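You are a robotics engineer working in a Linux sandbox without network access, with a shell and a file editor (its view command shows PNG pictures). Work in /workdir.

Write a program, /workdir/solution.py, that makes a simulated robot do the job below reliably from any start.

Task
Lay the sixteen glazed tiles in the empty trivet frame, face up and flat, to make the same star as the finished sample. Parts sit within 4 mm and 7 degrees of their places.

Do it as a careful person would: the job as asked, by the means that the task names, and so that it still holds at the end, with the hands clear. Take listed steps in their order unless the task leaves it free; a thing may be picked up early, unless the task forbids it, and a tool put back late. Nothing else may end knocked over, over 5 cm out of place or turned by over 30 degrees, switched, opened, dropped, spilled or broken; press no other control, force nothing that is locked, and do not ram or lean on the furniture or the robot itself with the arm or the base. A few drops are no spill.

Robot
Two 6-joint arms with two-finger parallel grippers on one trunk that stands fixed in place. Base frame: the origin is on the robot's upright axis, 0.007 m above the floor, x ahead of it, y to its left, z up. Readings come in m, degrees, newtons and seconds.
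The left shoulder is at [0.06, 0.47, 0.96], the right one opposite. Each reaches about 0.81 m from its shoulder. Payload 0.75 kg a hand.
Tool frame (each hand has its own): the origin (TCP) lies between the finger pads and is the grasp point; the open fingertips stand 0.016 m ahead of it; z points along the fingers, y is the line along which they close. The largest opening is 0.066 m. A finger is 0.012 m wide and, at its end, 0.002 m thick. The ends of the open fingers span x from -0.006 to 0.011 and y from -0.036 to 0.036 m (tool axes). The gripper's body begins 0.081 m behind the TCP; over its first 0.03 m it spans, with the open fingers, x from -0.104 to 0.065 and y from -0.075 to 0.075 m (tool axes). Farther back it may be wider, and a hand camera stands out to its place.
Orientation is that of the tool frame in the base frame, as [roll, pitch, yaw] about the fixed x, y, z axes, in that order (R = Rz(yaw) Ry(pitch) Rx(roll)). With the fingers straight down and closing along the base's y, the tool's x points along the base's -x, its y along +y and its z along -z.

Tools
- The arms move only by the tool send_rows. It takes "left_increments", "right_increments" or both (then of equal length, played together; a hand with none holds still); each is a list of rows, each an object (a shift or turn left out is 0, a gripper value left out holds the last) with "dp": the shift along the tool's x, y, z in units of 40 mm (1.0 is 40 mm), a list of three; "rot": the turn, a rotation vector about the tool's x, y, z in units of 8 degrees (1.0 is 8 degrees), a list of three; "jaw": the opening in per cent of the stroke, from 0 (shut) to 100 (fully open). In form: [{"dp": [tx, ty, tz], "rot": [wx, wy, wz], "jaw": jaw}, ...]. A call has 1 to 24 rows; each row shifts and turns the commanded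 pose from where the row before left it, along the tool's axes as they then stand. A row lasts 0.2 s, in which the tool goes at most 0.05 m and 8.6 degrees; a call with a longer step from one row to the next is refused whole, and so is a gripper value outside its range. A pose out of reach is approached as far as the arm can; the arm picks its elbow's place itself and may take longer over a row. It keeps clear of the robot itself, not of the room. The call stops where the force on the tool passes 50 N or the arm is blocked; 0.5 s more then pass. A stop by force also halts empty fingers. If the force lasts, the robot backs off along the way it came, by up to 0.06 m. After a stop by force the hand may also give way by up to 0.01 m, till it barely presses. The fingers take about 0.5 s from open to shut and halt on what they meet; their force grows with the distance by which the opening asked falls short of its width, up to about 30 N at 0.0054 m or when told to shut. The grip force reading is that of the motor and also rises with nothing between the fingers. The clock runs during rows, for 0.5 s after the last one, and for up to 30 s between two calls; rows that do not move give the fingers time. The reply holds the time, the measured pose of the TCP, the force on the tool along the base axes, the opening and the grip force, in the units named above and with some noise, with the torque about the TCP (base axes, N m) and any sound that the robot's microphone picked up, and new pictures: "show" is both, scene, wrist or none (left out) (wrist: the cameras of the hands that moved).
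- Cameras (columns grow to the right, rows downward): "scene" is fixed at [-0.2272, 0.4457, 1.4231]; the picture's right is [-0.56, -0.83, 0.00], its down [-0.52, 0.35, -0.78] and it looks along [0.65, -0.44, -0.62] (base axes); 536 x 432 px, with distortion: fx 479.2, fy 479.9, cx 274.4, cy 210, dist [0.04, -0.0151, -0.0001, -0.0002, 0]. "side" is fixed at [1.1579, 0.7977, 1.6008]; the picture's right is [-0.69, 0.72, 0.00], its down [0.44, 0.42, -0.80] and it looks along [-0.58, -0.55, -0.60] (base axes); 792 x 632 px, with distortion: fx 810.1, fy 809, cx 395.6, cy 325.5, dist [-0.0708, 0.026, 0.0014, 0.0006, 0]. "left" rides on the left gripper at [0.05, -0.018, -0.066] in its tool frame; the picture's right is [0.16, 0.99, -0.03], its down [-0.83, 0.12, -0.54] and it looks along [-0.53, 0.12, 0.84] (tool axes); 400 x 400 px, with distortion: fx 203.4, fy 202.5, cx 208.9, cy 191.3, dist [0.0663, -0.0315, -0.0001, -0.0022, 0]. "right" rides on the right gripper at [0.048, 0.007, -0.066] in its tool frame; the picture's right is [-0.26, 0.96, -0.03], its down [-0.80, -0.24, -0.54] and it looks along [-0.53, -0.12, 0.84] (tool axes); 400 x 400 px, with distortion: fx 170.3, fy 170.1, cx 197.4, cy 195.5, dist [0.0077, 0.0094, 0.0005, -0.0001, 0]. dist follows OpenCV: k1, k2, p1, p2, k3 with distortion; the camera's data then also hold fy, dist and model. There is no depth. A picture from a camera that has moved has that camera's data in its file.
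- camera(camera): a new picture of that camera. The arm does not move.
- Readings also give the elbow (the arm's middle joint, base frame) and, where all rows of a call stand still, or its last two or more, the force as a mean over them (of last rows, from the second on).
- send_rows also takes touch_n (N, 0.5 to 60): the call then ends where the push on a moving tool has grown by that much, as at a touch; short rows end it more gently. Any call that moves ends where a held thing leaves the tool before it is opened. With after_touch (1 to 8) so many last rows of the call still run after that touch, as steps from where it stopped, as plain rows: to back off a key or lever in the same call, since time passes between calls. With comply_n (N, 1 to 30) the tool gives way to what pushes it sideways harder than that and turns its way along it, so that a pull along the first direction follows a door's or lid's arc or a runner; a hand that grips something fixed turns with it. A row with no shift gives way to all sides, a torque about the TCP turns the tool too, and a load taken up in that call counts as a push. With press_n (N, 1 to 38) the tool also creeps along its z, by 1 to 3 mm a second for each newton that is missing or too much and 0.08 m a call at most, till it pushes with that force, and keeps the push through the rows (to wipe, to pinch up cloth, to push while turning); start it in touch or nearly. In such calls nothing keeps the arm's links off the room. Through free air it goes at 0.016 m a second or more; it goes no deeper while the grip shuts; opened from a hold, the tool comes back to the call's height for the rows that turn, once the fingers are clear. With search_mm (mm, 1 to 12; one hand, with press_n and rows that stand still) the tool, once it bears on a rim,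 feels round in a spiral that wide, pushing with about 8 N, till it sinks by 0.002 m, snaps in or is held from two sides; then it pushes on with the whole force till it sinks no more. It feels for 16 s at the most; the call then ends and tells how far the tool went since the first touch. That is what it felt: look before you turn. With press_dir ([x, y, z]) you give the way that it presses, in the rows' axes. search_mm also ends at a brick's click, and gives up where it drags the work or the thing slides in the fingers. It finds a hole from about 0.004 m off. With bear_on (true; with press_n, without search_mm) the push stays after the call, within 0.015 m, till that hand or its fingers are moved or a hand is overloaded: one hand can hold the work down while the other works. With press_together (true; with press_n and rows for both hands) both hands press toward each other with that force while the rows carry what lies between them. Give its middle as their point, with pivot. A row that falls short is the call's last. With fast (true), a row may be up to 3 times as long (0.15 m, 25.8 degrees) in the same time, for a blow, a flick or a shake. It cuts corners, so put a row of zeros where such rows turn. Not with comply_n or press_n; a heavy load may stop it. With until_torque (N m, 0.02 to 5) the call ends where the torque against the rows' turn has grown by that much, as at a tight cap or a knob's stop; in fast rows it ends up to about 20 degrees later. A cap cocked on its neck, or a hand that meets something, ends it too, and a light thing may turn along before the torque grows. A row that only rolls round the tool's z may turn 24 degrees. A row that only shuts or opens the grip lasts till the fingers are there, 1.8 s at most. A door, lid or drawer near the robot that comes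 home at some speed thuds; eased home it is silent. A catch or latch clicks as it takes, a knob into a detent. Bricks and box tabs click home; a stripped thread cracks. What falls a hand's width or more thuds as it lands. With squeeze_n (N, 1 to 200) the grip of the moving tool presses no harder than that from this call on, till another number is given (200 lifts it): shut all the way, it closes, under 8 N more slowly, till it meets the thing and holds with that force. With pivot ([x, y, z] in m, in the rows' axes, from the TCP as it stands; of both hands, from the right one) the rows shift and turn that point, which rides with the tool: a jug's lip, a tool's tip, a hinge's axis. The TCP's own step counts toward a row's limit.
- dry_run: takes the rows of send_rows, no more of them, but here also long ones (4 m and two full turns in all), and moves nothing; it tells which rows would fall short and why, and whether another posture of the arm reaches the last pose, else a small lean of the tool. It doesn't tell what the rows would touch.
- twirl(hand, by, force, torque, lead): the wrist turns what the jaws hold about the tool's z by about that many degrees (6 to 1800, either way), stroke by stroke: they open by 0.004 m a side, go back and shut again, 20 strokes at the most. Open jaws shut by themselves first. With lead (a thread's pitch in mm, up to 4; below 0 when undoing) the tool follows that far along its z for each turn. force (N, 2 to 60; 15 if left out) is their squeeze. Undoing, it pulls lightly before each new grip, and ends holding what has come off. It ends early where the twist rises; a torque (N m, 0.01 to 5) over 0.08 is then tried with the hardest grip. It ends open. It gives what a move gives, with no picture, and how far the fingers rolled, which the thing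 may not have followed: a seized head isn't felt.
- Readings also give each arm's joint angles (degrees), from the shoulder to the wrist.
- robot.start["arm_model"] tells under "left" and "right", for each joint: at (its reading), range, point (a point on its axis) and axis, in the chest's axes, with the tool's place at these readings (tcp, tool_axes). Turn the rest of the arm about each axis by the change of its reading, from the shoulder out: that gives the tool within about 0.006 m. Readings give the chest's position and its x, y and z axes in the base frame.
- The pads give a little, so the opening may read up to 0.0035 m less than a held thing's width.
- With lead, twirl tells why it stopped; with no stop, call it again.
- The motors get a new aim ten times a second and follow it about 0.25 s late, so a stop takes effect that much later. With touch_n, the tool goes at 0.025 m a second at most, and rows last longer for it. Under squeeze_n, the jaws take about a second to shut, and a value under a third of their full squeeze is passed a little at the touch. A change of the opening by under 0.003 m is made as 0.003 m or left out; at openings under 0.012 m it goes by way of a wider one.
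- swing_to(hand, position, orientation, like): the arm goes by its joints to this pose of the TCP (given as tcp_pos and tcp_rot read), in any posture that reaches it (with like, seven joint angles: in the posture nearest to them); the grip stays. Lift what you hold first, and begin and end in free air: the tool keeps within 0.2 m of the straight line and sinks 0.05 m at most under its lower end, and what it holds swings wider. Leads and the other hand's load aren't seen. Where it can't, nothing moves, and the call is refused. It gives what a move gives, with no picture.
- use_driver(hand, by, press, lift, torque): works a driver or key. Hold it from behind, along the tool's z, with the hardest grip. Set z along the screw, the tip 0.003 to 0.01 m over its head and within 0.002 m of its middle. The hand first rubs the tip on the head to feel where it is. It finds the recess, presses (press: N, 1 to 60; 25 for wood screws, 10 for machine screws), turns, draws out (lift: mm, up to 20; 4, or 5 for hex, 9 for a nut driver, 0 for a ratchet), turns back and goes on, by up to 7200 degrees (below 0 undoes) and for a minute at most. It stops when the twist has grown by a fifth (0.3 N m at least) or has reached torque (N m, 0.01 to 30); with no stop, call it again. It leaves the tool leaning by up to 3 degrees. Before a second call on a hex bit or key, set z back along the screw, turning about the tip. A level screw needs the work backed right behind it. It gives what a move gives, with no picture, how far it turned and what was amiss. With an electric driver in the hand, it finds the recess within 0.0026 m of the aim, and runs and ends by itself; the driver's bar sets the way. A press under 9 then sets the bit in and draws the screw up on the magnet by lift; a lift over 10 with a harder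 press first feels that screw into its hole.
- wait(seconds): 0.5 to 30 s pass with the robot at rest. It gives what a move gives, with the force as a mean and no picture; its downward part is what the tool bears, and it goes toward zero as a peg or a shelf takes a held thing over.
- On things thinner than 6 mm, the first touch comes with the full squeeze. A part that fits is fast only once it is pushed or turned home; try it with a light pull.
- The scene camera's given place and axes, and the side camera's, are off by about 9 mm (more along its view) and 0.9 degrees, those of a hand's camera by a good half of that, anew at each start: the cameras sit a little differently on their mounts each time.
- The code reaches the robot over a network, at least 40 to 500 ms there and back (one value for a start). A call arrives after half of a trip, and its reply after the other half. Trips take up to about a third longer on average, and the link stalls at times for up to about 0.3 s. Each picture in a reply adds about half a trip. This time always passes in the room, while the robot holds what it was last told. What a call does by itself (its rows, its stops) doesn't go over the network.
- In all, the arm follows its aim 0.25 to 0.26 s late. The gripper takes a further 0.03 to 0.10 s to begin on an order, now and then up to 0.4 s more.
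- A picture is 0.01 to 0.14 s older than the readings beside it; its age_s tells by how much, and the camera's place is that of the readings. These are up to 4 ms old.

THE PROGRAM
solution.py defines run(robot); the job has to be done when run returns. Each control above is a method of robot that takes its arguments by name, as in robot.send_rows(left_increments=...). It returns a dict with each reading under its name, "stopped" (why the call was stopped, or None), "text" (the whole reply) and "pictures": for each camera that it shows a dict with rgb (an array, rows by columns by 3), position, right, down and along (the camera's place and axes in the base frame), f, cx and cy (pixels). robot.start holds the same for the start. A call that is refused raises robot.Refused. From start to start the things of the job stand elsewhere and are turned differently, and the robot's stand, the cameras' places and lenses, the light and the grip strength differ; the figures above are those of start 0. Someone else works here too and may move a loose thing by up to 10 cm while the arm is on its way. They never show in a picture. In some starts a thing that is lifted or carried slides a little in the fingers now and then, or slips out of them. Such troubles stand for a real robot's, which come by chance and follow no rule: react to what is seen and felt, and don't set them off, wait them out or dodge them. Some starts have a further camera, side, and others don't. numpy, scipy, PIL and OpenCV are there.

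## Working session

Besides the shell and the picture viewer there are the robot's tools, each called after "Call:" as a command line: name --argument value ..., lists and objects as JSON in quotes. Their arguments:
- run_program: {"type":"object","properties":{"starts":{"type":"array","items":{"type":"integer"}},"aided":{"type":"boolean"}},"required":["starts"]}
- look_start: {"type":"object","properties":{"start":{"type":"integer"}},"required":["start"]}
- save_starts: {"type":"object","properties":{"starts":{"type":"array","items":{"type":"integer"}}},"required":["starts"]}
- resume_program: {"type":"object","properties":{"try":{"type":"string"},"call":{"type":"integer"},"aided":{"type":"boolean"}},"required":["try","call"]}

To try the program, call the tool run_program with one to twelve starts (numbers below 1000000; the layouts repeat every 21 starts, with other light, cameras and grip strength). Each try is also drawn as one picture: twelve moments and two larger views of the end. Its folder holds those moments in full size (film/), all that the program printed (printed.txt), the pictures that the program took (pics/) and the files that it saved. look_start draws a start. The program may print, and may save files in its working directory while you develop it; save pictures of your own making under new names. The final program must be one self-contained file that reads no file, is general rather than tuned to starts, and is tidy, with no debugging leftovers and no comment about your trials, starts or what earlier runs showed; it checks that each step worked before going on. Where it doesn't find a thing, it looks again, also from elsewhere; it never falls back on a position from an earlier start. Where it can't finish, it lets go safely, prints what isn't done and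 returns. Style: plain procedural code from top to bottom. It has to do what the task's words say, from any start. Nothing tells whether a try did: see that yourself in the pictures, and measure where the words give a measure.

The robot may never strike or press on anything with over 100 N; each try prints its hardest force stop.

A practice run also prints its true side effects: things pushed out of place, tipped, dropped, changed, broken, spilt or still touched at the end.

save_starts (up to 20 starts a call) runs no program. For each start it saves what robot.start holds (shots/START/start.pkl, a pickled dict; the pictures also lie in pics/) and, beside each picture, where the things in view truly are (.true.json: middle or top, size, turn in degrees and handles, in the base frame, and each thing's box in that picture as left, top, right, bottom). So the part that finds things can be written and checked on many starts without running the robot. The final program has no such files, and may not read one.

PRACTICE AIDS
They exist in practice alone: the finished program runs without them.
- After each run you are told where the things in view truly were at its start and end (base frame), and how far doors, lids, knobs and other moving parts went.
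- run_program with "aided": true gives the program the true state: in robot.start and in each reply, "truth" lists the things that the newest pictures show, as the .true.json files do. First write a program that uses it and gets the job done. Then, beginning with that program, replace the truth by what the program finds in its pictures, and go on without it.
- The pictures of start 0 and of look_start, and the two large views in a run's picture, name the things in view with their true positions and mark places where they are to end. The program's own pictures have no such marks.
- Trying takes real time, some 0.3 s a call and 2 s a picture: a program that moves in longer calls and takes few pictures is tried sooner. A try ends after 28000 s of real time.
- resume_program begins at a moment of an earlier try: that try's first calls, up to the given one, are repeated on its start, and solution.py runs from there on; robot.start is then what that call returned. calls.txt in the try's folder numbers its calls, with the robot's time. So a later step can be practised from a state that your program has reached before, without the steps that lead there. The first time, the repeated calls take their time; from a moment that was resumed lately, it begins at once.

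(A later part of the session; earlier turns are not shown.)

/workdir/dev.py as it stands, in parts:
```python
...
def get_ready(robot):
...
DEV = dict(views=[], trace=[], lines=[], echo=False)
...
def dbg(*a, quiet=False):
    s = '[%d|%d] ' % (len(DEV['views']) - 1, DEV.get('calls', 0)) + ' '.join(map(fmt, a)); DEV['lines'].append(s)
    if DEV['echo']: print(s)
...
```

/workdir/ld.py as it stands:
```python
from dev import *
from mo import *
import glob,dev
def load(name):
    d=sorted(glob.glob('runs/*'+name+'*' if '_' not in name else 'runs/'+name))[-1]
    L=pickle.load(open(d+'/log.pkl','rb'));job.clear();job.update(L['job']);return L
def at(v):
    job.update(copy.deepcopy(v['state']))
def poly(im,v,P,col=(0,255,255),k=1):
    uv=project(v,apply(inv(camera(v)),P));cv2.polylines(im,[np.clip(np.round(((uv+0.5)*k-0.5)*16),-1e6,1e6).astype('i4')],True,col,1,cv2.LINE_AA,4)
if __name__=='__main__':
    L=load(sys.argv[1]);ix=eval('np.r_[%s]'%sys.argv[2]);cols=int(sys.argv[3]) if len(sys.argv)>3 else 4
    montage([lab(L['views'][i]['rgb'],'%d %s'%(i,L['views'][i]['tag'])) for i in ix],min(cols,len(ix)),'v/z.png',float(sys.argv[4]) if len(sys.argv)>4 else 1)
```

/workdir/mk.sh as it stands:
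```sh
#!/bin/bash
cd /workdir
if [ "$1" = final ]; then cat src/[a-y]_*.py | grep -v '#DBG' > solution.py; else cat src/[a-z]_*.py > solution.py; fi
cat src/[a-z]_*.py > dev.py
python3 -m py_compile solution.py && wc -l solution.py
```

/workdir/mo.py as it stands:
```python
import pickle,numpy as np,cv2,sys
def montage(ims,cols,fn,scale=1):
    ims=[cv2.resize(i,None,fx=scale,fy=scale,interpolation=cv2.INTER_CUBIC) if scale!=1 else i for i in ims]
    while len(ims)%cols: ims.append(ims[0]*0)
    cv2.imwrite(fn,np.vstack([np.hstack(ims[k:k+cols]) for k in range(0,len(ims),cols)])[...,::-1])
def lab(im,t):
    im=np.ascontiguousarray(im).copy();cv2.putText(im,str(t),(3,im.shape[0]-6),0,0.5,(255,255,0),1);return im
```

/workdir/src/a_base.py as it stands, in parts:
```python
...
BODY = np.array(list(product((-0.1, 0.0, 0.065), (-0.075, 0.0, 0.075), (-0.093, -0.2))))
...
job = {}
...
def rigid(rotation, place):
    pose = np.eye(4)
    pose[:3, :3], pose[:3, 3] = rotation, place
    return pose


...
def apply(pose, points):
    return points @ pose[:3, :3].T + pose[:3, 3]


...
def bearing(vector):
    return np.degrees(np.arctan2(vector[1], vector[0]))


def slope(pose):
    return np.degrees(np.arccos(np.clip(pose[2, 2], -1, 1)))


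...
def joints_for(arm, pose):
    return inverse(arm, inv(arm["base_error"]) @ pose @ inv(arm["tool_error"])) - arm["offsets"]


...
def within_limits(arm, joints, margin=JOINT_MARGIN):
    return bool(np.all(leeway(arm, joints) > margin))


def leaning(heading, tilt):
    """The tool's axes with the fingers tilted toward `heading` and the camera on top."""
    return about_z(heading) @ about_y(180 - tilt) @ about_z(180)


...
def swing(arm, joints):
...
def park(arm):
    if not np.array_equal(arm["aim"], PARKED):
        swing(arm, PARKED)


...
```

```bash
cd /workdir && cat xp.sh && cat > exp/p9.py <<'EOF'
def run(robot):
    get_ready(robot)
    rng=np.random.default_rng(0); out=[]
    for arm in job['arms']:
        n=0
        while n<22:
            y=rng.uniform(-0.12,0.2); h=rng.uniform(-100,100); t=rng.uniform(12,42)
            P=lambda x,z=0.795: rigid(leaning(h,t),[x,y,z])
            xs=[x for x in np.arange(0.40,0.2,-0.008) if -0.03<np.maximum(apply(P(x),BODY)[:,0]-0.18,apply(P(x),BODY)[:,2]-0.84).min() and apply(P(x),BODY)[:,0].min()<0.24 and within_limits(arm,joints_for(arm,P(x)))]
            if len(xs)<4: continue
            n+=1
            try:
                swing(arm,joints_for(arm,P(xs[0],0.93)))
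            except robot.Refused: 
                park(arm); continue
            last=None
            for x in xs:
                try: swing(arm,joints_for(arm,P(x))); out.append((arm['name'],P(x),1)); last=x
                except robot.Refused as e: out.append((arm['name'],P(x),0)); dbg(str(e)); break
            try:
                if last: swing(arm,joints_for(arm,P(xs[0],0.93)))
            except robot.Refused: park(arm)
        park(arm)
    DEV['out']=out
EOF
./xp.sh p9
```

```text
#!/bin/bash
cd /workdir; cat src/[a-e]_*.py exp/$1.py src/z_dev.py > solution.py
```

Call:
run_program --starts '[12]' --aided true

```text
start 12: the program ran to its end; ended at 683 s after 710 calls; force stops 0; side effects: none; picture: runs/021_start12/film.png
truly, at the start (base frame, m): empty trivet frame middle [0.544, -0.035, 0.766], turned -79.0 degrees; green square tile middle [0.716, 0.17, 0.764], turned -10.0 degrees; red square tile middle [0.652, 0.194, 0.764], turned 169.0 degrees; green square tile middle [0.546, 0.206, 0.764], turned -153.0 degrees; yellow square tile middle [0.46, 0.149, 0.764], turned -152.0 degrees; green square tile middle [0.623, -0.25, 0.764], turned -118.0 degrees; red square tile middle [0.471, -0.275, 0.764], turned 75.0 degrees; green square tile middle [0.571, -0.21, 0.764], turned -161.0 degrees; yellow square tile middle [0.368, -0.269, 0.764], turned -79.0 degrees; blue diamond tile middle [0.462, 0.225, 0.764], turned 171.0 degrees; white diamond tile middle [0.601, 0.112, 0.764], turned -159.0 degrees; blue diamond tile middle [0.682, 0.108, 0.764], turned 138.0 degrees; white diamond tile middle [0.529, 0.146, 0.764], turned -9.0 degrees; blue diamond tile middle [0.383, -0.177, 0.764], turned -104.0 degrees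; white diamond tile middle [0.483, -0.199, 0.764], turned 66.0 degrees; blue diamond tile middle [0.53, -0.328, 0.764], turned 168.0 degrees
truly, at the end (base frame, m): empty trivet frame middle [0.544, -0.035, 0.766], turned -79.0 degrees; green square tile middle [0.716, 0.17, 0.764], turned -10.0 degrees; red square tile middle [0.652, 0.194, 0.764], turned 169.0 degrees; green square tile middle [0.546, 0.206, 0.764], turned -153.0 degrees; yellow square tile middle [0.46, 0.149, 0.764], turned -152.0 degrees; green square tile middle [0.623, -0.25, 0.764], turned -118.0 degrees; red square tile middle [0.471, -0.275, 0.764], turned 75.0 degrees; green square tile middle [0.571, -0.21, 0.764], turned -161.0 degrees; yellow square tile middle [0.368, -0.269, 0.764], turned -79.0 degrees; blue diamond tile middle [0.462, 0.225, 0.764], turned 171.0 degrees; white diamond tile middle [0.601, 0.112, 0.764], turned -159.0 degrees; blue diamond tile middle [0.682, 0.108, 0.764], turned 138.0 degrees; white diamond tile middle [0.529, 0.146, 0.764], turned -9.0 degrees; blue diamond tile middle [0.383, -0.177, 0.764], turned -104.0 degrees; white diamond tile middle [0.483, -0.199, 0.764], turned 66.0 degrees; blue diamond tile middle [0.53, -0.328, 0.764], turned 168.0 degrees
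real 520 s, cpu 2 s, 0 views
```

```bash
cd /workdir && ./mk.sh && sort runs/021_start12/dbg.txt | cut -d' ' -f2- | sort | uniq -c; cat > t49.py <<'EOF'
from ld import *
L=load('021_start12');O=L['out']
for i,(n,P,ok) in enumerate(O):
    if not ok or i==len(O)-1 or abs(O[i+1][1][1,3]-P[1,3])>1e-6:
        arm=[a for a in job['arms'] if a['name']==n][0]
        B=apply(P,BODY);g=np.maximum(B[:,0]-0.18,B[:,2]-0.84)
        prev=i>0 and abs(O[i-1][1][1,3]-P[1,3])<1e-6
        print(n,ok,int(prev),'x %.3f head %4.0f tilt %2.0f'%(P[0,3],bearing(P[:,2]),180-slope(P)),'clear %.3f'%g.min(),BODY[g.argmin()],B[g.argmin()])
EOF
python3 t49.py
```

```text
1676 solution.py
      1 STOPPED stopped (right hand): the arm was blocked (arm near the robot's body); the commanded pose is now the measured one
     48 STOPPED stopped (right hand): the arm was blocked (hand on the robot's body); the commanded pose is now the measured one
     35 it found no way there; nothing moved
left 0 1 x 0.240 head  -46 tilt 13 clear 0.023 [-0.1   0.   -0.09] [0.16 0.17 0.86]
left 0 1 x 0.288 head   46 tilt 28 clear -0.011 [-0.1  -0.07 -0.09] [0.14 0.03 0.83]
left 0 1 x 0.240 head   63 tilt 12 clear 0.025 [-0.1  -0.07 -0.09] [0.12 0.11 0.87]
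left 0 1 x 0.232 head  -93 tilt 34 clear -0.015 [-0.1   0.07 -0.09] [0.16 0.29 0.82]
left 0 1 x 0.224 head  -15 tilt 13 clear 0.023 [-0.1  -0.07 -0.09] [0.13 0.08 0.86]
left 0 1 x 0.328 head  -23 tilt 42 clear -0.007 [-0.1   0.07 -0.09] [0.17 0.06 0.8 ]
left 0 1 x 0.312 head   37 tilt 32 clear -0.018 [-0.1  -0.07 -0.09] [0.16 0.17 0.82]
left 0 1 x 0.232 head  -22 tilt 16 clear 0.017 [-0.1  -0.07 -0.09] [0.15 0.22 0.86]
left 0 1 x 0.224 head    5 tilt 21 clear 0.005 [-0.1  -0.07 -0.09] [0.09 0.17 0.85]
left 0 1 x 0.232 head   14 tilt 22 clear 0.005 [-0.1  -0.07 -0.09] [0.09 0.04 0.84]
left 0 1 x 0.248 head  -32 tilt 24 clear -0.000 [-0.1  -0.07 -0.09] [0.18 0.2  0.84]
left 0 1 x 0.240 head   75 tilt 14 clear 0.022 [-0.1  -0.07 -0.09] [ 0.14 -0.14  0.86]
left 0 1 x 0.208 head  -70 tilt 26 clear -0.004 [-0.1   0.   -0.09] [0.16 0.11 0.84]
left 0 1 x 0.240 head  -54 tilt 14 clear 0.022 [-0.1   0.   -0.09] [0.17 0.23 0.86]
left 0 1 x 0.240 head  -60 tilt 15 clear 0.020 [-0.1   0.   -0.09] [0.18 0.11 0.86]
left 0 1 x 0.304 head  -40 tilt 32 clear -0.019 [-0.1   0.07 -0.09] [0.15 0.1  0.82]
left 0 1 x 0.232 head   91 tilt 27 clear -0.008 [-0.1  -0.07 -0.09] [ 0.16 -0.11  0.83]
left 0 1 x 0.328 head   24 tilt 42 clear -0.007 [-0.1  -0.07 -0.09] [0.17 0.03 0.8 ]
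left 0 1 x 0.336 head   -8 tilt 35 clear 0.012 [-0.1   0.07 -0.09] [0.19 0.13 0.81]
left 0 1 x 0.336 head    6 tilt 36 clear 0.014 [-0.1  -0.07 -0.09] [0.19 0.1  0.81]
left 0 1 x 0.296 head   47 tilt 33 clear -0.022 [-0.1  -0.07 -0.09] [ 0.15 -0.03  0.82]
left 0 1 x 0.240 head  -77 tilt 34 clear -0.024 [-0.1   0.07 -0.09] [0.14 0.29 0.82]
right 1 1 x 0.216 head   96 tilt 41 clear -0.024 [-0.1  -0.07 -0.09] [0.16 0.01 0.8 ]
right 0 1 x 0.232 head   95 tilt 39 clear -0.012 [-0.1  -0.07 -0.09] [ 0.17 -0.21  0.81]
right 0 1 x 0.240 head   85 tilt 20 clear 0.008 [-0.1  -0.07 -0.09] [0.15 0.02 0.85]
right 0 1 x 0.328 head  -11 tilt 40 clear -0.001 [-0.1   0.07 -0.09] [0.18 0.01 0.8 ]
right 0 0 x 0.232 head   46 tilt 30 clear -0.015 [-0.1  -0.07 -0.09] [ 0.09 -0.15  0.82]
right 0 1 x 0.240 head   44 tilt 12 clear 0.024 [-0.1  -0.07 -0.09] [ 0.1  -0.14  0.86]
right 1 1 x 0.240 head   68 tilt 14 clear 0.021 [-0.1  -0.07 -0.09] [ 0.13 -0.18  0.86]
right 0 1 x 0.336 head  -14 tilt 41 clear 0.005 [-0.1   0.07 -0.09] [ 0.19 -0.05  0.8 ]
right 0 0 x 0.248 head  -48 tilt 19 clear 0.010 [-0.1   0.   -0.09] [0.16 0.15 0.85]
right 0 1 x 0.232 head   17 tilt 29 clear -0.011 [-0.1  -0.07 -0.09] [0.08 0.   0.83]
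right 1 1 x 0.208 head   64 tilt 31 clear -0.016 [-0.1  -0.07 -0.09] [ 0.08 -0.07  0.82]
right 0 1 x 0.208 head   70 tilt 16 clear 0.016 [-0.1  -0.07 -0.09] [ 0.1  -0.02  0.86]
right 0 1 x 0.240 head   82 tilt 13 clear 0.023 [-0.1  -0.07 -0.09] [ 0.15 -0.1   0.86]
right 1 1 x 0.208 head  -27 tilt 14 clear 0.020 [-0.1  -0.07 -0.09] [0.14 0.   0.86]
right 1 1 x 0.208 head  -24 tilt 25 clear -0.003 [-0.1  -0.07 -0.09] [0.12 0.02 0.84]
right 1 1 x 0.208 head   95 tilt 35 clear -0.027 [-0.1  -0.07 -0.09] [ 0.15 -0.11  0.81]
right 0 1 x 0.304 head  -46 tilt 38 clear -0.024 [-0.1   0.07 -0.09] [0.16 0.02 0.81]
right 1 1 x 0.208 head   62 tilt 32 clear -0.019 [-0.1  -0.07 -0.09] [0.08 0.08 0.82]
right 1 1 x 0.208 head   85 tilt 34 clear -0.025 [-0.1  -0.07 -0.09] [0.12 0.06 0.82]
right 1 1 x 0.208 head   43 tilt 17 clear 0.015 [-0.1  -0.07 -0.09] [0.07 0.07 0.85]
right 0 1 x 0.240 head   82 tilt 29 clear -0.012 [-0.1  -0.07 -0.09] [ 0.15 -0.11  0.83]
right 0 1 x 0.240 head   35 tilt 18 clear 0.013 [-0.1  -0.07 -0.09] [ 0.1  -0.07  0.85]
```

```bash
cd /workdir && grep -h STOPPED runs/01*/dbg.txt runs/020*/dbg.txt runs/0*/printed.txt 2>/dev/null | cut -c1-250 | head; grep -B6 -A16 STOPPED runs/018_start15/dbg.txt runs/018_start4/dbg.txt | cut -c1-200 | head -70
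```

```text
[64|504] STOPPED stopped (left hand): the held thing left the tool; the commanded pose is now the measured one
```

```bash
cd /workdir && grep -E "^\[(12[3-9]|13[0-9]|14[0-4])\|" runs/020_start12/dbg.txt | cut -c1-250; python3 ld.py 020_start12 '128:134,137:141' 5
```

```text
[123|1291]   held 0 [0.2  0.08 0.12 0.29 0.78 0.12] 1.00 0.24 0.25
[123|1291]   in [ -0.29  -0.01  10.13  -2.89  -1.83 179.88] lean 2 11.30
[124|1296]   frame 4 0.04 [-0.21 -0.29 -0.07  0.05  0.07 -0.05]
[124|1296]   laid 5:-0.1,-0.6,-0.1 6:-0.1,0.1,-0.4 7:0.6,-0.9,-0.2 11:0.7,-0.5,0.2 12:0.8,0.1,-0.2 13:-0.1,-0.1,0.0 15:0.1,0.3,-0.3
[124|1296] MOVE right ('diamond', 'blue') slot 8 cost 0.48 tilt 18.00
[125|1308]   tile [-0.08  0.18  0.06 -0.03  0.05  0.68] 1.00 0.29 0.24
[125|1316]   lowered [-1.59 -0.76 -1.3 ] 0
[125|1317]   shut 26.70 27.88 28.00
[126|1321]   held 0 [ 0.09  0.84 -0.27 -1.21  0.45  0.14] 0.97 -0.40 0.21
[127|1328]   held 0 [-0.06  0.25 -0.17 -2.34 -3.66 -0.23] 0.98 -0.16 0.30
[127|1328]   frame 3 0.03 [ 0.11  0.37 -0.32 -0.04  0.    0.03]
[127|1337]   lowered [ 0.17 -0.09  0.81] 0
[128|1338]   held 0 [ 0.03 -0.12 -0.01  1.73  1.24  0.07] 0.98 0.02 0.32
[128|1338]   in [-0.01  0.08 12.32  0.84  2.33  0.2 ] lean 0 13.80
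[128|1338]   BLOCKED
[129|1344]   held 0 [-0.63 -0.03 -0.03 -1.45 -2.77  0.14] 1.00 -0.01 0.26
[129|1344]   frame 3 0.06 [ 0.02 -0.05 -0.47 -0.07  0.01 -0.  ]
[129|1352]   lowered [-0.17 -0.18 -0.03] 0
[130|1353]   held 0 [ 0.55 -0.03  0.11  2.15  2.65 -0.08] 1.00 0.17 0.28
[130|1353]   in [ 0.87  0.2  11.82  1.3   3.85 -0.35] lean 0 14.27
[130|1353]   BLOCKED
[131|1358]   held 0 [-0.05  0.13 -0.16 -1.3  -1.67 -0.29] 0.95 -0.24 0.30
[131|1358]   frame 3 0.04 [-0.17  0.27 -0.32 -0.04  0.02 -0.  ]
[131|1366]   lowered [ 0.04 -0.27 -0.84] 0
[132|1367]   held 0 [ 0.11 -0.1   0.05  1.53  1.49  0.25] 1.00 0.08 0.25
[132|1367]   in [ 0.18  0.24 10.52  0.92  2.07  0.17] lean 0 11.84
[133|1372]   frame 3 0.03 [ 0.28 -0.05 -0.38 -0.05 -0.01  0.02]
[133|1372]   laid 2:0.1,0.2,0.5 4:-0.2,-0.4,-0.0 5:-0.2,-0.8,-0.0 6:0.2,-0.1,0.0 8:-0.6,0.1,0.1 9:-0.1,-0.1,0.5 11:0.6,-0.3,0.4 12:1.0,0.1,-0.5 13:0.1,0.3,-0.0 14:-0.0,0.2,-1.2
[133|1372] MOVE right ('diamond', 'white') slot 10 cost 0.40 tilt 24.00
[134|1378]   tile [ 0.18  0.25  0.08  0.   -0.02 -0.01] 1.00 0.48 0.13
[134|1386]   lowered [-0.88  0.02 -0.68] 0
[134|1387]   shut 26.70 27.88 28.30
[135|1391]   held 0 [-0.4   0.49  0.08 -0.25  1.31 -0.06] 0.94 0.11 0.31
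[136|1396]   held 0 [ 0.18 -0.09 -0.03 -0.06  1.35 -0.17] 0.97 -0.04 0.31
[136|1396]   frame 3 0.03 [ 0.13 -0.33 -0.05 -0.02 -0.01  0.06]
[136|1403]   lowered [ 0.03 -0.08  0.47] 0
[137|1404]   held 0 [-0.12  0.08  0.07 -1.   -1.02 -0.09] 1.00 0.03 0.27
[137|1404]   in [  0.29  -0.08  10.75   3.79  -2.92 179.71] lean 0 12.29
[137|1404]   BLOCKED
[138|1409]   held 0 [ 0.13 -0.01  0.05 -1.17  0.48  0.25] 0.97 0.06 0.33
[138|1409]   frame 3 0.02 [-0.03  0.14 -0.08 -0.01 -0.02  0.01]
[138|1420]   lowered [1.   0.26 1.1 ] 2
[139|1421]   held 0 [ 0.05  0.07  0.05 -0.67  0.36 -0.13] 0.98 0.04 0.27
[139|1421]   in [  -0.89    0.62   11.99    1.54    0.76 -179.99] lean 0 12.61
[140|1425]   frame 3 0.05 [ 0.02 -0.07 -0.33  0.01 -0.04 -0.04]
[140|1425]   laid 0:0.4,0.2,-0.5 2:0.2,0.2,0.3 4:-0.1,-0.4,-0.1 5:-0.0,-0.9,-0.0 6:0.4,-0.1,0.3 7:0.0,0.1,-0.4 8:-0.0,-0.1,0.4 10:-1.0,0.1,-0.2 11:0.9,-0.4,0.4 13:-0.1,0.3,-0.3 14:0.2,0.3,-0.9
[141|1431]   frame 8 0.09 [ 0.04 -0.    0.07  0.03 -0.01 -0.03]
[142|1436]   frame 7 0.04 [-0.11 -0.27  0.04  0.02  0.01  0.1 ]
[142|1436]   laid 0:0.7,0.2,-0.2 1:0.3,0.4,0.4 2:-0.0,0.1,0.3 4:-0.1,-0.4,-0.2 5:-0.2,-1.0,0.1 6:0.3,-0.2,0.3 7:0.2,0.4,-0.4 8:0.2,-0.0,0.4 10:-1.0,-0.1,-0.6 11:1.1,-0.2,0.0 12:1.1,0.2,-0.6 13:-0.1,-0.2,-0.1 14:0.1,0.3,-0.6 15:0.2,0.4,-0.3
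[143|1441]   frame 8 0.07 [-0.29 -0.08 -0.15  0.03 -0.08 -0.08]
[143|1441]   laid 0:0.3,0.1,0.0 1:0.3,0.4,0.1 2:-0.1,0.2,0.1 3:0.5,0.4,0.8 4:-0.6,-0.6,0.3 5:0.1,-1.1,-0.2 6:0.2,-0.1,0.3 7:0.7,0.1,-1.0 8:-0.4,0.2,-0.5 10:-1.1,-0.1,-0.6 11:1.2,-0.1,-0.2 12:1.1,0.2,-0.6 13:-0.1,-0.3,0.1 14:-0.1,0.3,-0.5 15:0.2,0.3,-
[144|1447]   frame 6 0.06 [ 0.05  0.08  0.02 -0.12  0.02 -0.08]
[144|1447]   laid 0:0.6,0.1,-0.7 1:0.2,0.3,0.3 2:-0.0,0.2,0.2 3:0.4,0.2,0.5 4:-0.0,-0.4,0.0 5:-0.3,-0.5,-0.1 6:0.6,-0.3,-0.1 7:0.0,0.1,-0.4 8:0.2,-0.1,0.3 9:-0.1,-0.3,0.0 10:-0.9,0.0,-0.2 11:0.9,-0.5,-0.0 12:1.2,-0.0,-0.6 13:0.1,-0.0,-0.2 14:0.1,0.2,
[144|1447] worst 12 0.31
```

```bash
cd /workdir && cat t36.py; python3 t36.py 020_start12 95,97; python3 t36.py 020_start5 80,83,86;  python3 ld.py 020_start5 '79,80,82,83,85,86' 3
```

```text
from ld import *
L=load(sys.argv[1])
for t in L['trace']:
    if t['n']-1 in eval('np.r_[%s]'%sys.argv[2]): print(t['n']-1,t['tag'],'aim',t['aim'],'miss',t['miss'],'err',t['err']*1000,'goal',t.get('goal',np.zeros(2))[1].round(1))
80 step aim [  48.51   56.81   54.39  -35.15   59.34 -101.54] miss [-0.06  0.12 -0.24  0.04  0.29 -0.06] err [-0.48  0.77  0.07] goal 0.0
80 creep aim [  48.31   57.16   54.64  -35.33   58.75 -101.31] miss [-0.   -0.11  0.2  -0.02 -0.14 -0.03] err [ 0.15  0.07 -0.12] goal 57.5
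80 creep aim [  48.67   58.01   53.3   -35.2    59.34 -101.33] miss [ 0.05  0.1  -0.46  0.05  0.25 -0.09] err [-0.54 -1.15 -1.41] goal 58.4
80 creep aim [  48.67   58.57   52.94  -35.27   59.17 -101.18] miss [ 0.01  0.01 -0.2   0.03 -0.23 -0.14] err [-0.92 -1.65 -1.09] goal 58.9
80 creep aim [  48.21   57.81   53.7   -35.23   58.93 -101.59] miss [ 0.01  0.16 -0.23  0.01  0.13 -0.21] err [-0.12 -0.19 -0.85] goal 58.9
80 creep aim [  48.05   57.49   53.21  -34.94   59.5  -102.28] miss [-0.01 -0.1   0.11  0.13  0.09 -0.23] err [ 0.51  0.4  -1.3 ] goal 58.7
80 creep aim [  48.62   58.79   52.7   -35.26   59.16 -101.25] miss [-0.04 -0.15  0.23 -0.08 -0.05  0.18] err [-0.02  0.77 -1.87] goal 59.1
80 step aim [  48.53   52.91   52.7   -33.76   62.71 -103.84] miss [ 0.02  0.02  0.05 -0.15 -0.05  0.13] err [-0.11  0.15  0.27] goal 0.0
83 step aim [  48.56   56.68   54.62  -35.22   59.33 -101.26] miss [-0.05 -0.17  0.16 -0.37 -0.28  0.23] err [-1.41  0.22 -1.56] goal 0.0
83 creep aim [  48.41   57.31   53.36  -35.     59.77 -101.81] miss [ 0.06  0.1  -0.11 -0.01  0.11 -0.16] err [ 0.42 -0.33  0.46] goal 57.9
83 creep aim [  48.75   58.01   52.96  -35.13   59.7  -101.31] miss [ 0.06  0.05  0.01 -0.01  0.08  0.07] err [ 0.68 -0.07  0.64] goal 58.6
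83 creep aim [  48.76   58.63   52.61  -35.22   59.48 -101.11] miss [ 0.01  0.03 -0.12  0.1  -0.05 -0.12] err [-0.1  -0.8  -0.24] goal 59.2
83 creep aim [  48.32   57.71   52.67  -34.89   59.95 -102.09] miss [ 0.04  0.05  0.08 -0.    0.14 -0.04] err [0.87 0.57 0.56] goal 59.2
83 creep aim [  48.16   56.42   53.67  -34.78   60.11 -102.42] miss [ 0.04 -0.05  0.31  0.05  0.05 -0.08] err [1.42 0.88 1.33] goal 58.9
83 creep aim [  48.73   57.76   53.82  -35.33   59.19 -100.93] miss [-0.02  0.1   0.02 -0.06 -0.13  0.17] err [-0.21  0.21  1.08] goal 58.9
83 step aim [  48.55   52.61   52.61  -33.38   63.38 -103.94] miss [ 0.03  0.15 -0.15 -0.18  0.22  0.12] err [-0.1   0.44  0.51] goal 0.0
86 step aim [50.48 41.3  84.8  17.04 57.56 56.66] miss [-0.02 -0.12  0.28  0.27 -0.12 -0.17] err [ 0.93 -0.26 -0.01] goal 0.0
86 creep aim [50.77 41.59 85.16 17.19 56.87 56.7 ] miss [ 0.01  0.12 -0.08 -0.16 -0.05  0.14] err [-0.39 -0.15  0.87] goal 42.1
86 creep aim [50.38 42.25 84.05 17.07 57.4  56.51] miss [ 0.06  0.13 -0.39 -0.1   0.28  0.2 ] err [-0.37  0.94 -0.47] goal 42.7
86 creep aim [50.71 42.68 83.86 17.14 57.09 56.72] miss [ 0.01 -0.01 -0.04  0.   -0.07  0.16] err [-0.39  0.46 -0.23] goal 43.1
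86 creep aim [50.71 43.14 83.62 17.19 56.88 56.65] miss [-0.02  0.03  0.03  0.1  -0.16 -0.03] err [-0.21  0.32  0.37] goal 43.5
86 creep aim [50.76 43.54 83.53 17.25 56.57 56.58] miss [ 0.04  0.    0.08 -0.06 -0.13  0.  ] err [ 0.13 -0.1   0.46] goal 43.9
86 creep aim [50.77 43.51 84.88 17.52 55.31 56.11] miss [-0.02  0.02  0.09 -0.13  0.1   0.04] err [ 0.4  -1.16  0.6 ] goal 43.9
86 creep aim [50.43 43.89 84.95 17.58 54.96 55.64] miss [-0.01  0.14  0.05 -0.03 -0.05 -0.14] err [ 0.3  -0.66  1.39] goal 44.3
86 creep aim [50.42 44.28 85.   17.67 54.54 55.47] miss [ 0.03  0.38  0.13 -0.21 -0.26 -0.25] err [ 0.66 -1.56  3.92] goal 44.6
86 step aim [50.58 37.72 84.5  16.61 59.06 57.72] miss [ 0.   -0.08  0.09  0.15 -0.22  0.16] err [-0.1   0.6  -0.32] goal 0.0
```

View /workdir/v/z.png

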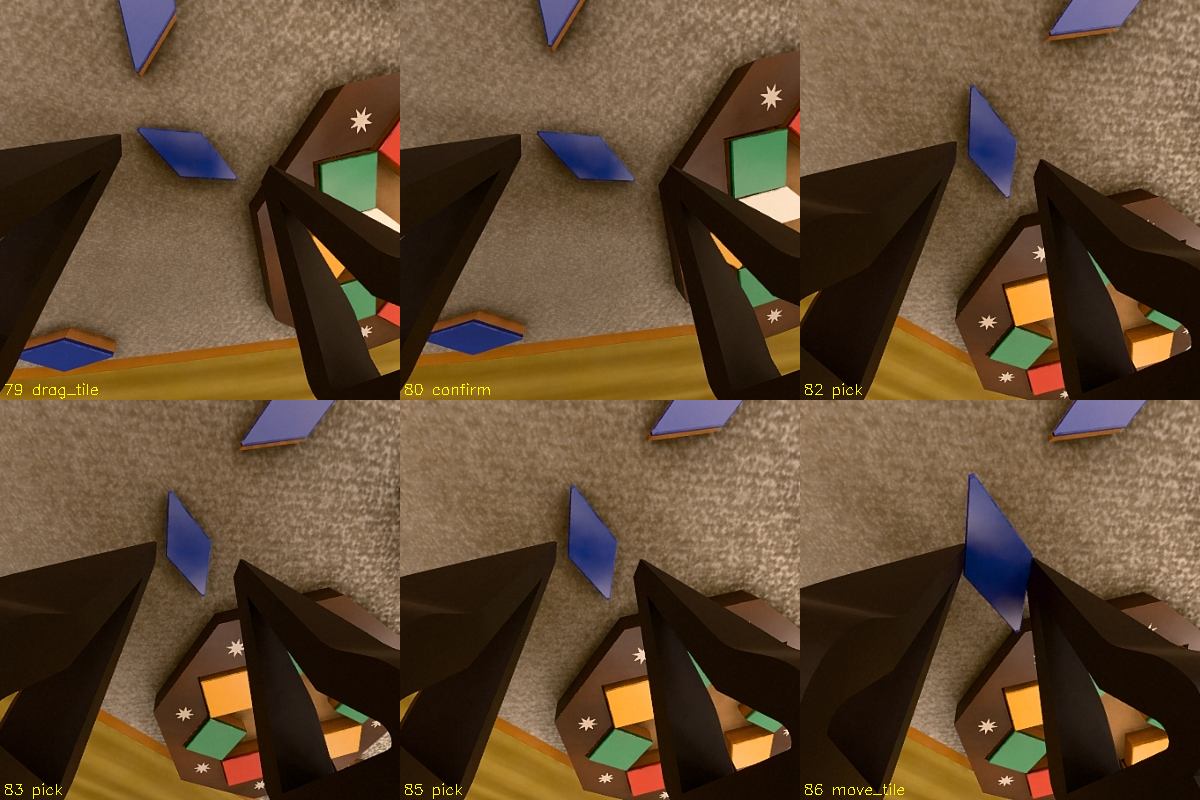

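```bash
cd /workdir && python3 t36.py 020_start12 94,96; python3 t36.py 020_start5 82,85; python3 t36.py 020_start12 61,62,63;  grep -E "^\[(7[0-9]|8[0-9])\|" runs/020_start5/dbg.txt | grep -E "SEAT|laid|pushed" | cut -c1-200
```

```text
94 step aim [  33.85   64.52   39.71  -16.36   43.01 -162.36] miss [-0.1  -0.27 -0.31  0.15 -0.05 -0.48] err [-2.28  0.46 -5.46] goal 0.0
94 creep aim [  33.75   65.75   36.45  -15.71   44.92 -163.3 ] miss [ 0.04  0.22  0.35 -0.2  -0.17  0.32] err [ 1.4  -0.77  3.46] goal 66.5
94 creep aim [  34.1    65.86   38.03  -16.45   43.4  -162.16] miss [-0.01 -0.06  0.69 -0.07 -0.27  0.34] err [ 1.58 -1.17  3.59] goal 66.5
94 step aim [  34.08   60.53   36.12  -15.44   48.27 -163.44] miss [-0.04 -0.17  0.56 -0.37 -0.45  0.2 ] err [-0.38 -1.25  0.83] goal 0.0
96 step aim [  34.09   64.51   39.65  -16.66   43.12 -161.81] miss [ 0.06  0.03 -0.05 -0.04 -0.05 -0.04] err [ 0.13  0.71 -0.02] goal 0.0
96 creep aim [  34.28   65.39   38.1   -16.59   43.82 -161.85] miss [-0.06 -0.15  0.1  -0.04 -0.05  0.06] err [-0.59 -0.65 -1.23] goal 65.8
96 creep aim [  33.93   66.05   37.57  -16.38   43.6  -162.26] miss [-0.09 -0.06 -0.02  0.07 -0.01 -0.29] err [-0.73 -0.66 -0.86] goal 66.5
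96 creep aim [  33.89   66.53   37.4   -16.44   43.29 -162.18] miss [-0.03  0.12 -0.16 -0.07 -0.07  0.03] err [-0.73 -0.16  0.14] goal 67.1
96 step aim [  34.08   60.59   39.4   -16.07   45.4  -162.52] miss [-0.03  0.08 -0.03 -0.56  0.09  0.28] err [-0.68 -1.64  0.71] goal 0.0
82 step aim [  42.83   65.99   34.49  -20.78   68.98 -109.75] miss [ 0.02  0.25 -0.6   0.05  0.35 -0.25] err [-0.78  1.02 -1.34] goal 0.0
82 creep aim [  43.19   67.33   31.92  -20.68   70.25 -109.86] miss [-0.02 -0.08  0.11 -0.02  0.03  0.19] err [ 0.05 -0.46 -0.26] goal 67.5
82 creep aim [  42.83   67.17   33.4   -20.8    68.89 -109.72] miss [-0.07 -0.19  1.08  0.04 -0.58  0.11] err [ 1.33 -1.75  3.82] goal 67.6
82 step aim [  43.08   62.21   30.54  -20.32   73.9  -111.26] miss [-0.01  0.17 -0.2   0.03  0.21  0.05] err [ 0.28 -0.29  0.86] goal 0.0
85 step aim [  42.88   66.01   34.43  -20.65   68.98 -109.98] miss [-0.05 -0.11 -0.59 -0.05  0.23 -0.11] err [-2.09  0.7  -4.39] goal 0.0
85 creep aim [  42.7    67.47   30.85  -20.34   70.9  -110.95] miss [ 0.09  0.09  0.54 -0.14 -0.33  0.05] err [ 1.45 -0.38  3.61] goal 68.0
85 creep aim [  43.04   67.54   32.53  -20.63   69.38 -109.96] miss [ 0.03 -0.15  0.66 -0.14 -0.27  0.27] err [ 1.05 -0.93  1.83] goal 68.1
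85 creep aim [  43.05   67.8    33.04  -20.73   68.67 -109.67] miss [ 0.01 -0.25  0.54 -0.16 -0.24  0.27] err [ 0.23 -0.7   0.06] goal 68.4
85 step aim [  43.     62.21   33.69  -20.37   71.55 -110.87] miss [ 0.01  0.    0.32 -0.27 -0.32  0.02] err [-0.33 -0.59  1.44] goal 0.0
61 step aim [  44.53   59.48   47.94  -30.13   50.97 -124.29] miss [ 0.07 -0.24  0.43  0.05 -0.38 -0.  ] err [ 0.93 -0.99 -0.38] goal 0.0
61 creep aim [  44.78   60.17   46.62  -29.98   51.64 -124.42] miss [-0.15  0.21 -0.6  -0.04  0.25  0.05] err [-2.29  0.73 -1.21] goal 60.8
61 creep aim [  44.37   60.34   46.49  -29.84   51.41 -124.83] miss [-0.09  0.12 -0.44  0.02  0.16 -0.11] err [-1.58  0.13 -1.31] goal 60.9
61 creep aim [  44.32   60.79   46.16  -29.87   51.28 -124.8 ] miss [-0.03  0.03 -0.08 -0.03 -0.15  0.14] err [-0.7  -0.41 -0.44] goal 61.3
61 creep aim [  44.32   61.49   45.55  -29.91   51.2  -124.75] miss [ 0.01  0.11 -0.15 -0.08  0.05  0.04] err [-0.23 -0.12  0.23] goal 62.0
61 creep aim [  44.17   60.41   45.48  -29.4    52.13 -125.63] miss [-0.06 -0.06  0.22 -0.03  0.04 -0.08] err [0.2  1.34 0.74] goal 61.9
61 creep aim [  44.01   58.99   46.92  -29.34   52.05 -125.79] miss [ 0.01 -0.12  0.5  -0.02  0.03 -0.02] err [1.48 1.44 1.82] goal 61.5
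61 creep aim [  44.53   60.37   47.17  -30.18   50.87 -124.21] miss [-0.04  0.07  0.03  0.1  -0.08 -0.09] err [0.03 0.23 1.03] goal 61.6
61 step aim [  44.48   55.5    45.62  -28.35   55.27 -127.16] miss [-0.01  0.22 -0.25  0.11  0.16 -0.25] err [-0.    0.01  1.19] goal 0.0
62 step aim [  44.46   59.62   47.65  -30.1    51.13 -124.3 ] miss [-0.02  0.01 -0.37 -0.04  0.27 -0.19] err [-1.04 -0.07 -2.06] goal 0.0
62 creep aim [  44.28   60.26   46.11  -29.67   51.82 -125.06] miss [-0.03 -0.1   0.17 -0.05 -0.17  0.08] err [-0.21  0.17 -0.25] goal 60.7
62 creep aim [  44.27   60.98   45.56  -29.74   51.67 -124.96] miss [ 0.07  0.14 -0.07 -0.04  0.07  0.14] err [ 0.57 -0.24  1.22] goal 61.4
62 creep aim [  44.62   61.63   45.19  -29.97   51.6  -124.42] miss [ 0.05  0.09 -0.07 -0.01 -0.04  0.05] err [ 0.23 -0.59  0.54] goal 62.0
62 creep aim [  44.18   60.39   45.13  -29.31   52.51 -125.7 ] miss [ 0.03 -0.07  0.37 -0.12 -0.19  0.08] err [0.76 0.37 1.23] goal 61.9
62 creep aim [  44.07   59.24   46.39  -29.31   52.36 -125.75] miss [-0.02 -0.04  0.42 -0.02 -0.02  0.04] err [1.13 1.42 2.21] goal 61.6
62 creep aim [  44.56   60.45   46.8   -30.13   51.19 -124.2 ] miss [-0.07  0.11  0.23  0.05 -0.3  -0.02] err [0.2  0.63 2.56] goal 61.7
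62 step aim [  44.48   55.55   45.23  -28.12   55.48 -127.19] miss [-0.01 -0.02  0.24 -0.32 -0.34  0.2 ] err [-0.58  0.29  0.58] goal 0.0
63 step aim [  44.38   59.64   47.59  -30.07   51.13 -124.39] miss [-0.12 -0.   -0.06  0.25  0.07 -0.31] err [-0.5   0.79 -0.06] goal 0.0
63 creep aim [  44.23   59.98   47.8   -30.23   50.58 -124.2 ] miss [ 0.02 -0.08  0.07 -0.   -0.01 -0.02] err [ 0.22 -0.19 -0.45] goal 60.4
63 creep aim [  44.6    60.82   46.34  -30.12   51.29 -124.2 ] miss [ 0.05  0.07 -0.43  0.02  0.35 -0.06] err [-0.35 -0.64 -1.55] goal 61.3
63 creep aim [  44.59   61.31   46.1   -30.22   51.07 -124.06] miss [ 0.02 -0.02 -0.03 -0.08 -0.17  0.04] err [-0.38 -0.79 -0.72] goal 61.7
63 creep aim [  44.15   60.5    46.01  -29.7    51.64 -125.09] miss [ 0.   -0.04 -0.05  0.03  0.24  0.02] err [ 0.15  0.43 -1.48] goal 61.8
63 creep aim [  44.01   59.12   46.96  -29.48   51.94 -125.51] miss [ 0.03  0.2  -0.04  0.12  0.15 -0.06] err [1.03 0.31 0.66] goal 61.6
63 creep aim [  44.55   60.57   47.39  -30.43   50.58 -123.73] miss [-0.05  0.    0.21 -0.14 -0.15  0.12] err [-0.12  0.85  1.03] goal 61.4
63 step aim [  44.53   55.31   46.19  -28.64   54.46 -126.56] miss [-0.04  0.27  0.04 -0.01  0.21 -0.08] err [0.58 1.49 3.53] goal 0.0
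[71|648]   laid 9:0.4,-0.0,0.1 11:0.2,-0.6,0.2 15:-1.0,0.7,0.4
[71|648] SEAT 15 [1.37 1.07] 0.39 0.39
[71|665]   pushed [-0.56 -0.28  0.52 -0.96 -0.52 -0.55]
[72|672]   laid 1:-0.5,-0.4,0.1 5:-0.3,-0.0,0.1 7:-0.5,-0.8,0.5 9:0.1,0.2,-0.6 11:0.0,-0.2,0.4 15:-0.8,0.9,0.3
[77|714]   laid 1:-0.8,-0.1,0.1 4:-0.1,0.4,-0.4 5:0.2,0.2,0.2 9:0.2,-0.2,0.4 11:-0.1,-0.7,0.1 13:-0.6,-0.3,-0.1 15:-1.2,0.6,0.2
[77|714] SEAT 15 [1.3  1.15] 0.44 0.44
[77|736]   pushed [-0.47 -1.95 -0.79 -0.99 -0.74 -0.7 ]
[78|743]   laid 1:-0.6,-0.4,-0.1 4:-0.6,-0.0,-0.0 7:-0.5,-0.8,0.0 9:-0.1,0.1,-0.3 11:-0.0,-0.4,0.3 15:-0.9,0.8,0.3
[80|766] SEAT 15 [1.26 1.07] 0.43 0.43
[80|788]   pushed [-0.22 -0.7   1.31 -0.79 -0.33 -0.53]
[81|795]   laid 1:-0.6,-0.4,-0.1 4:-0.8,-0.0,-0.0 7:-0.5,-0.8,0.6 9:0.0,0.2,-0.2 11:0.1,-0.2,0.0 15:-0.9,0.8,0.1
[83|816] SEAT 15 [1.22 1.12] 0.46 0.46
[83|838]   pushed [ 1.87 -1.46 -0.61 -1.05 -0.74 -0.58]
[84|845]   laid 1:-0.5,-0.3,-0.2 4:-0.6,-0.0,0.0 7:-0.5,-0.9,0.3 9:0.0,0.2,-0.5 11:-0.1,-0.3,0.2 15:-0.8,0.8,0.2
[87|903] SEAT 15 [1.23 1.11] 0.45 0.45
[87|925]   pushed [ 1.02 -0.58 -0.5  -1.1  -0.62 -0.82]
[88|932]   laid 1:-0.6,-0.4,-0.0 4:-0.7,0.1,0.1 5:-0.1,1.2,0.4 7:-0.5,-0.8,0.4 9:0.0,0.2,-0.4 11:-0.1,-0.3,0.5 15:-0.9,0.8,0.4
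[88|932] SEAT 15 [1.33 1.02] 0.38 0.38
[88|951]   pushed [-1.21  0.04  1.56 -1.24 -0.61 -0.74]
[89|958]   laid 1:-0.5,-0.4,-0.0 4:-0.8,0.0,0.1 7:-0.5,-0.9,0.2 9:0.0,0.1,-0.3 11:-0.1,-0.3,0.5 15:-0.6,0.4,-0.0
```

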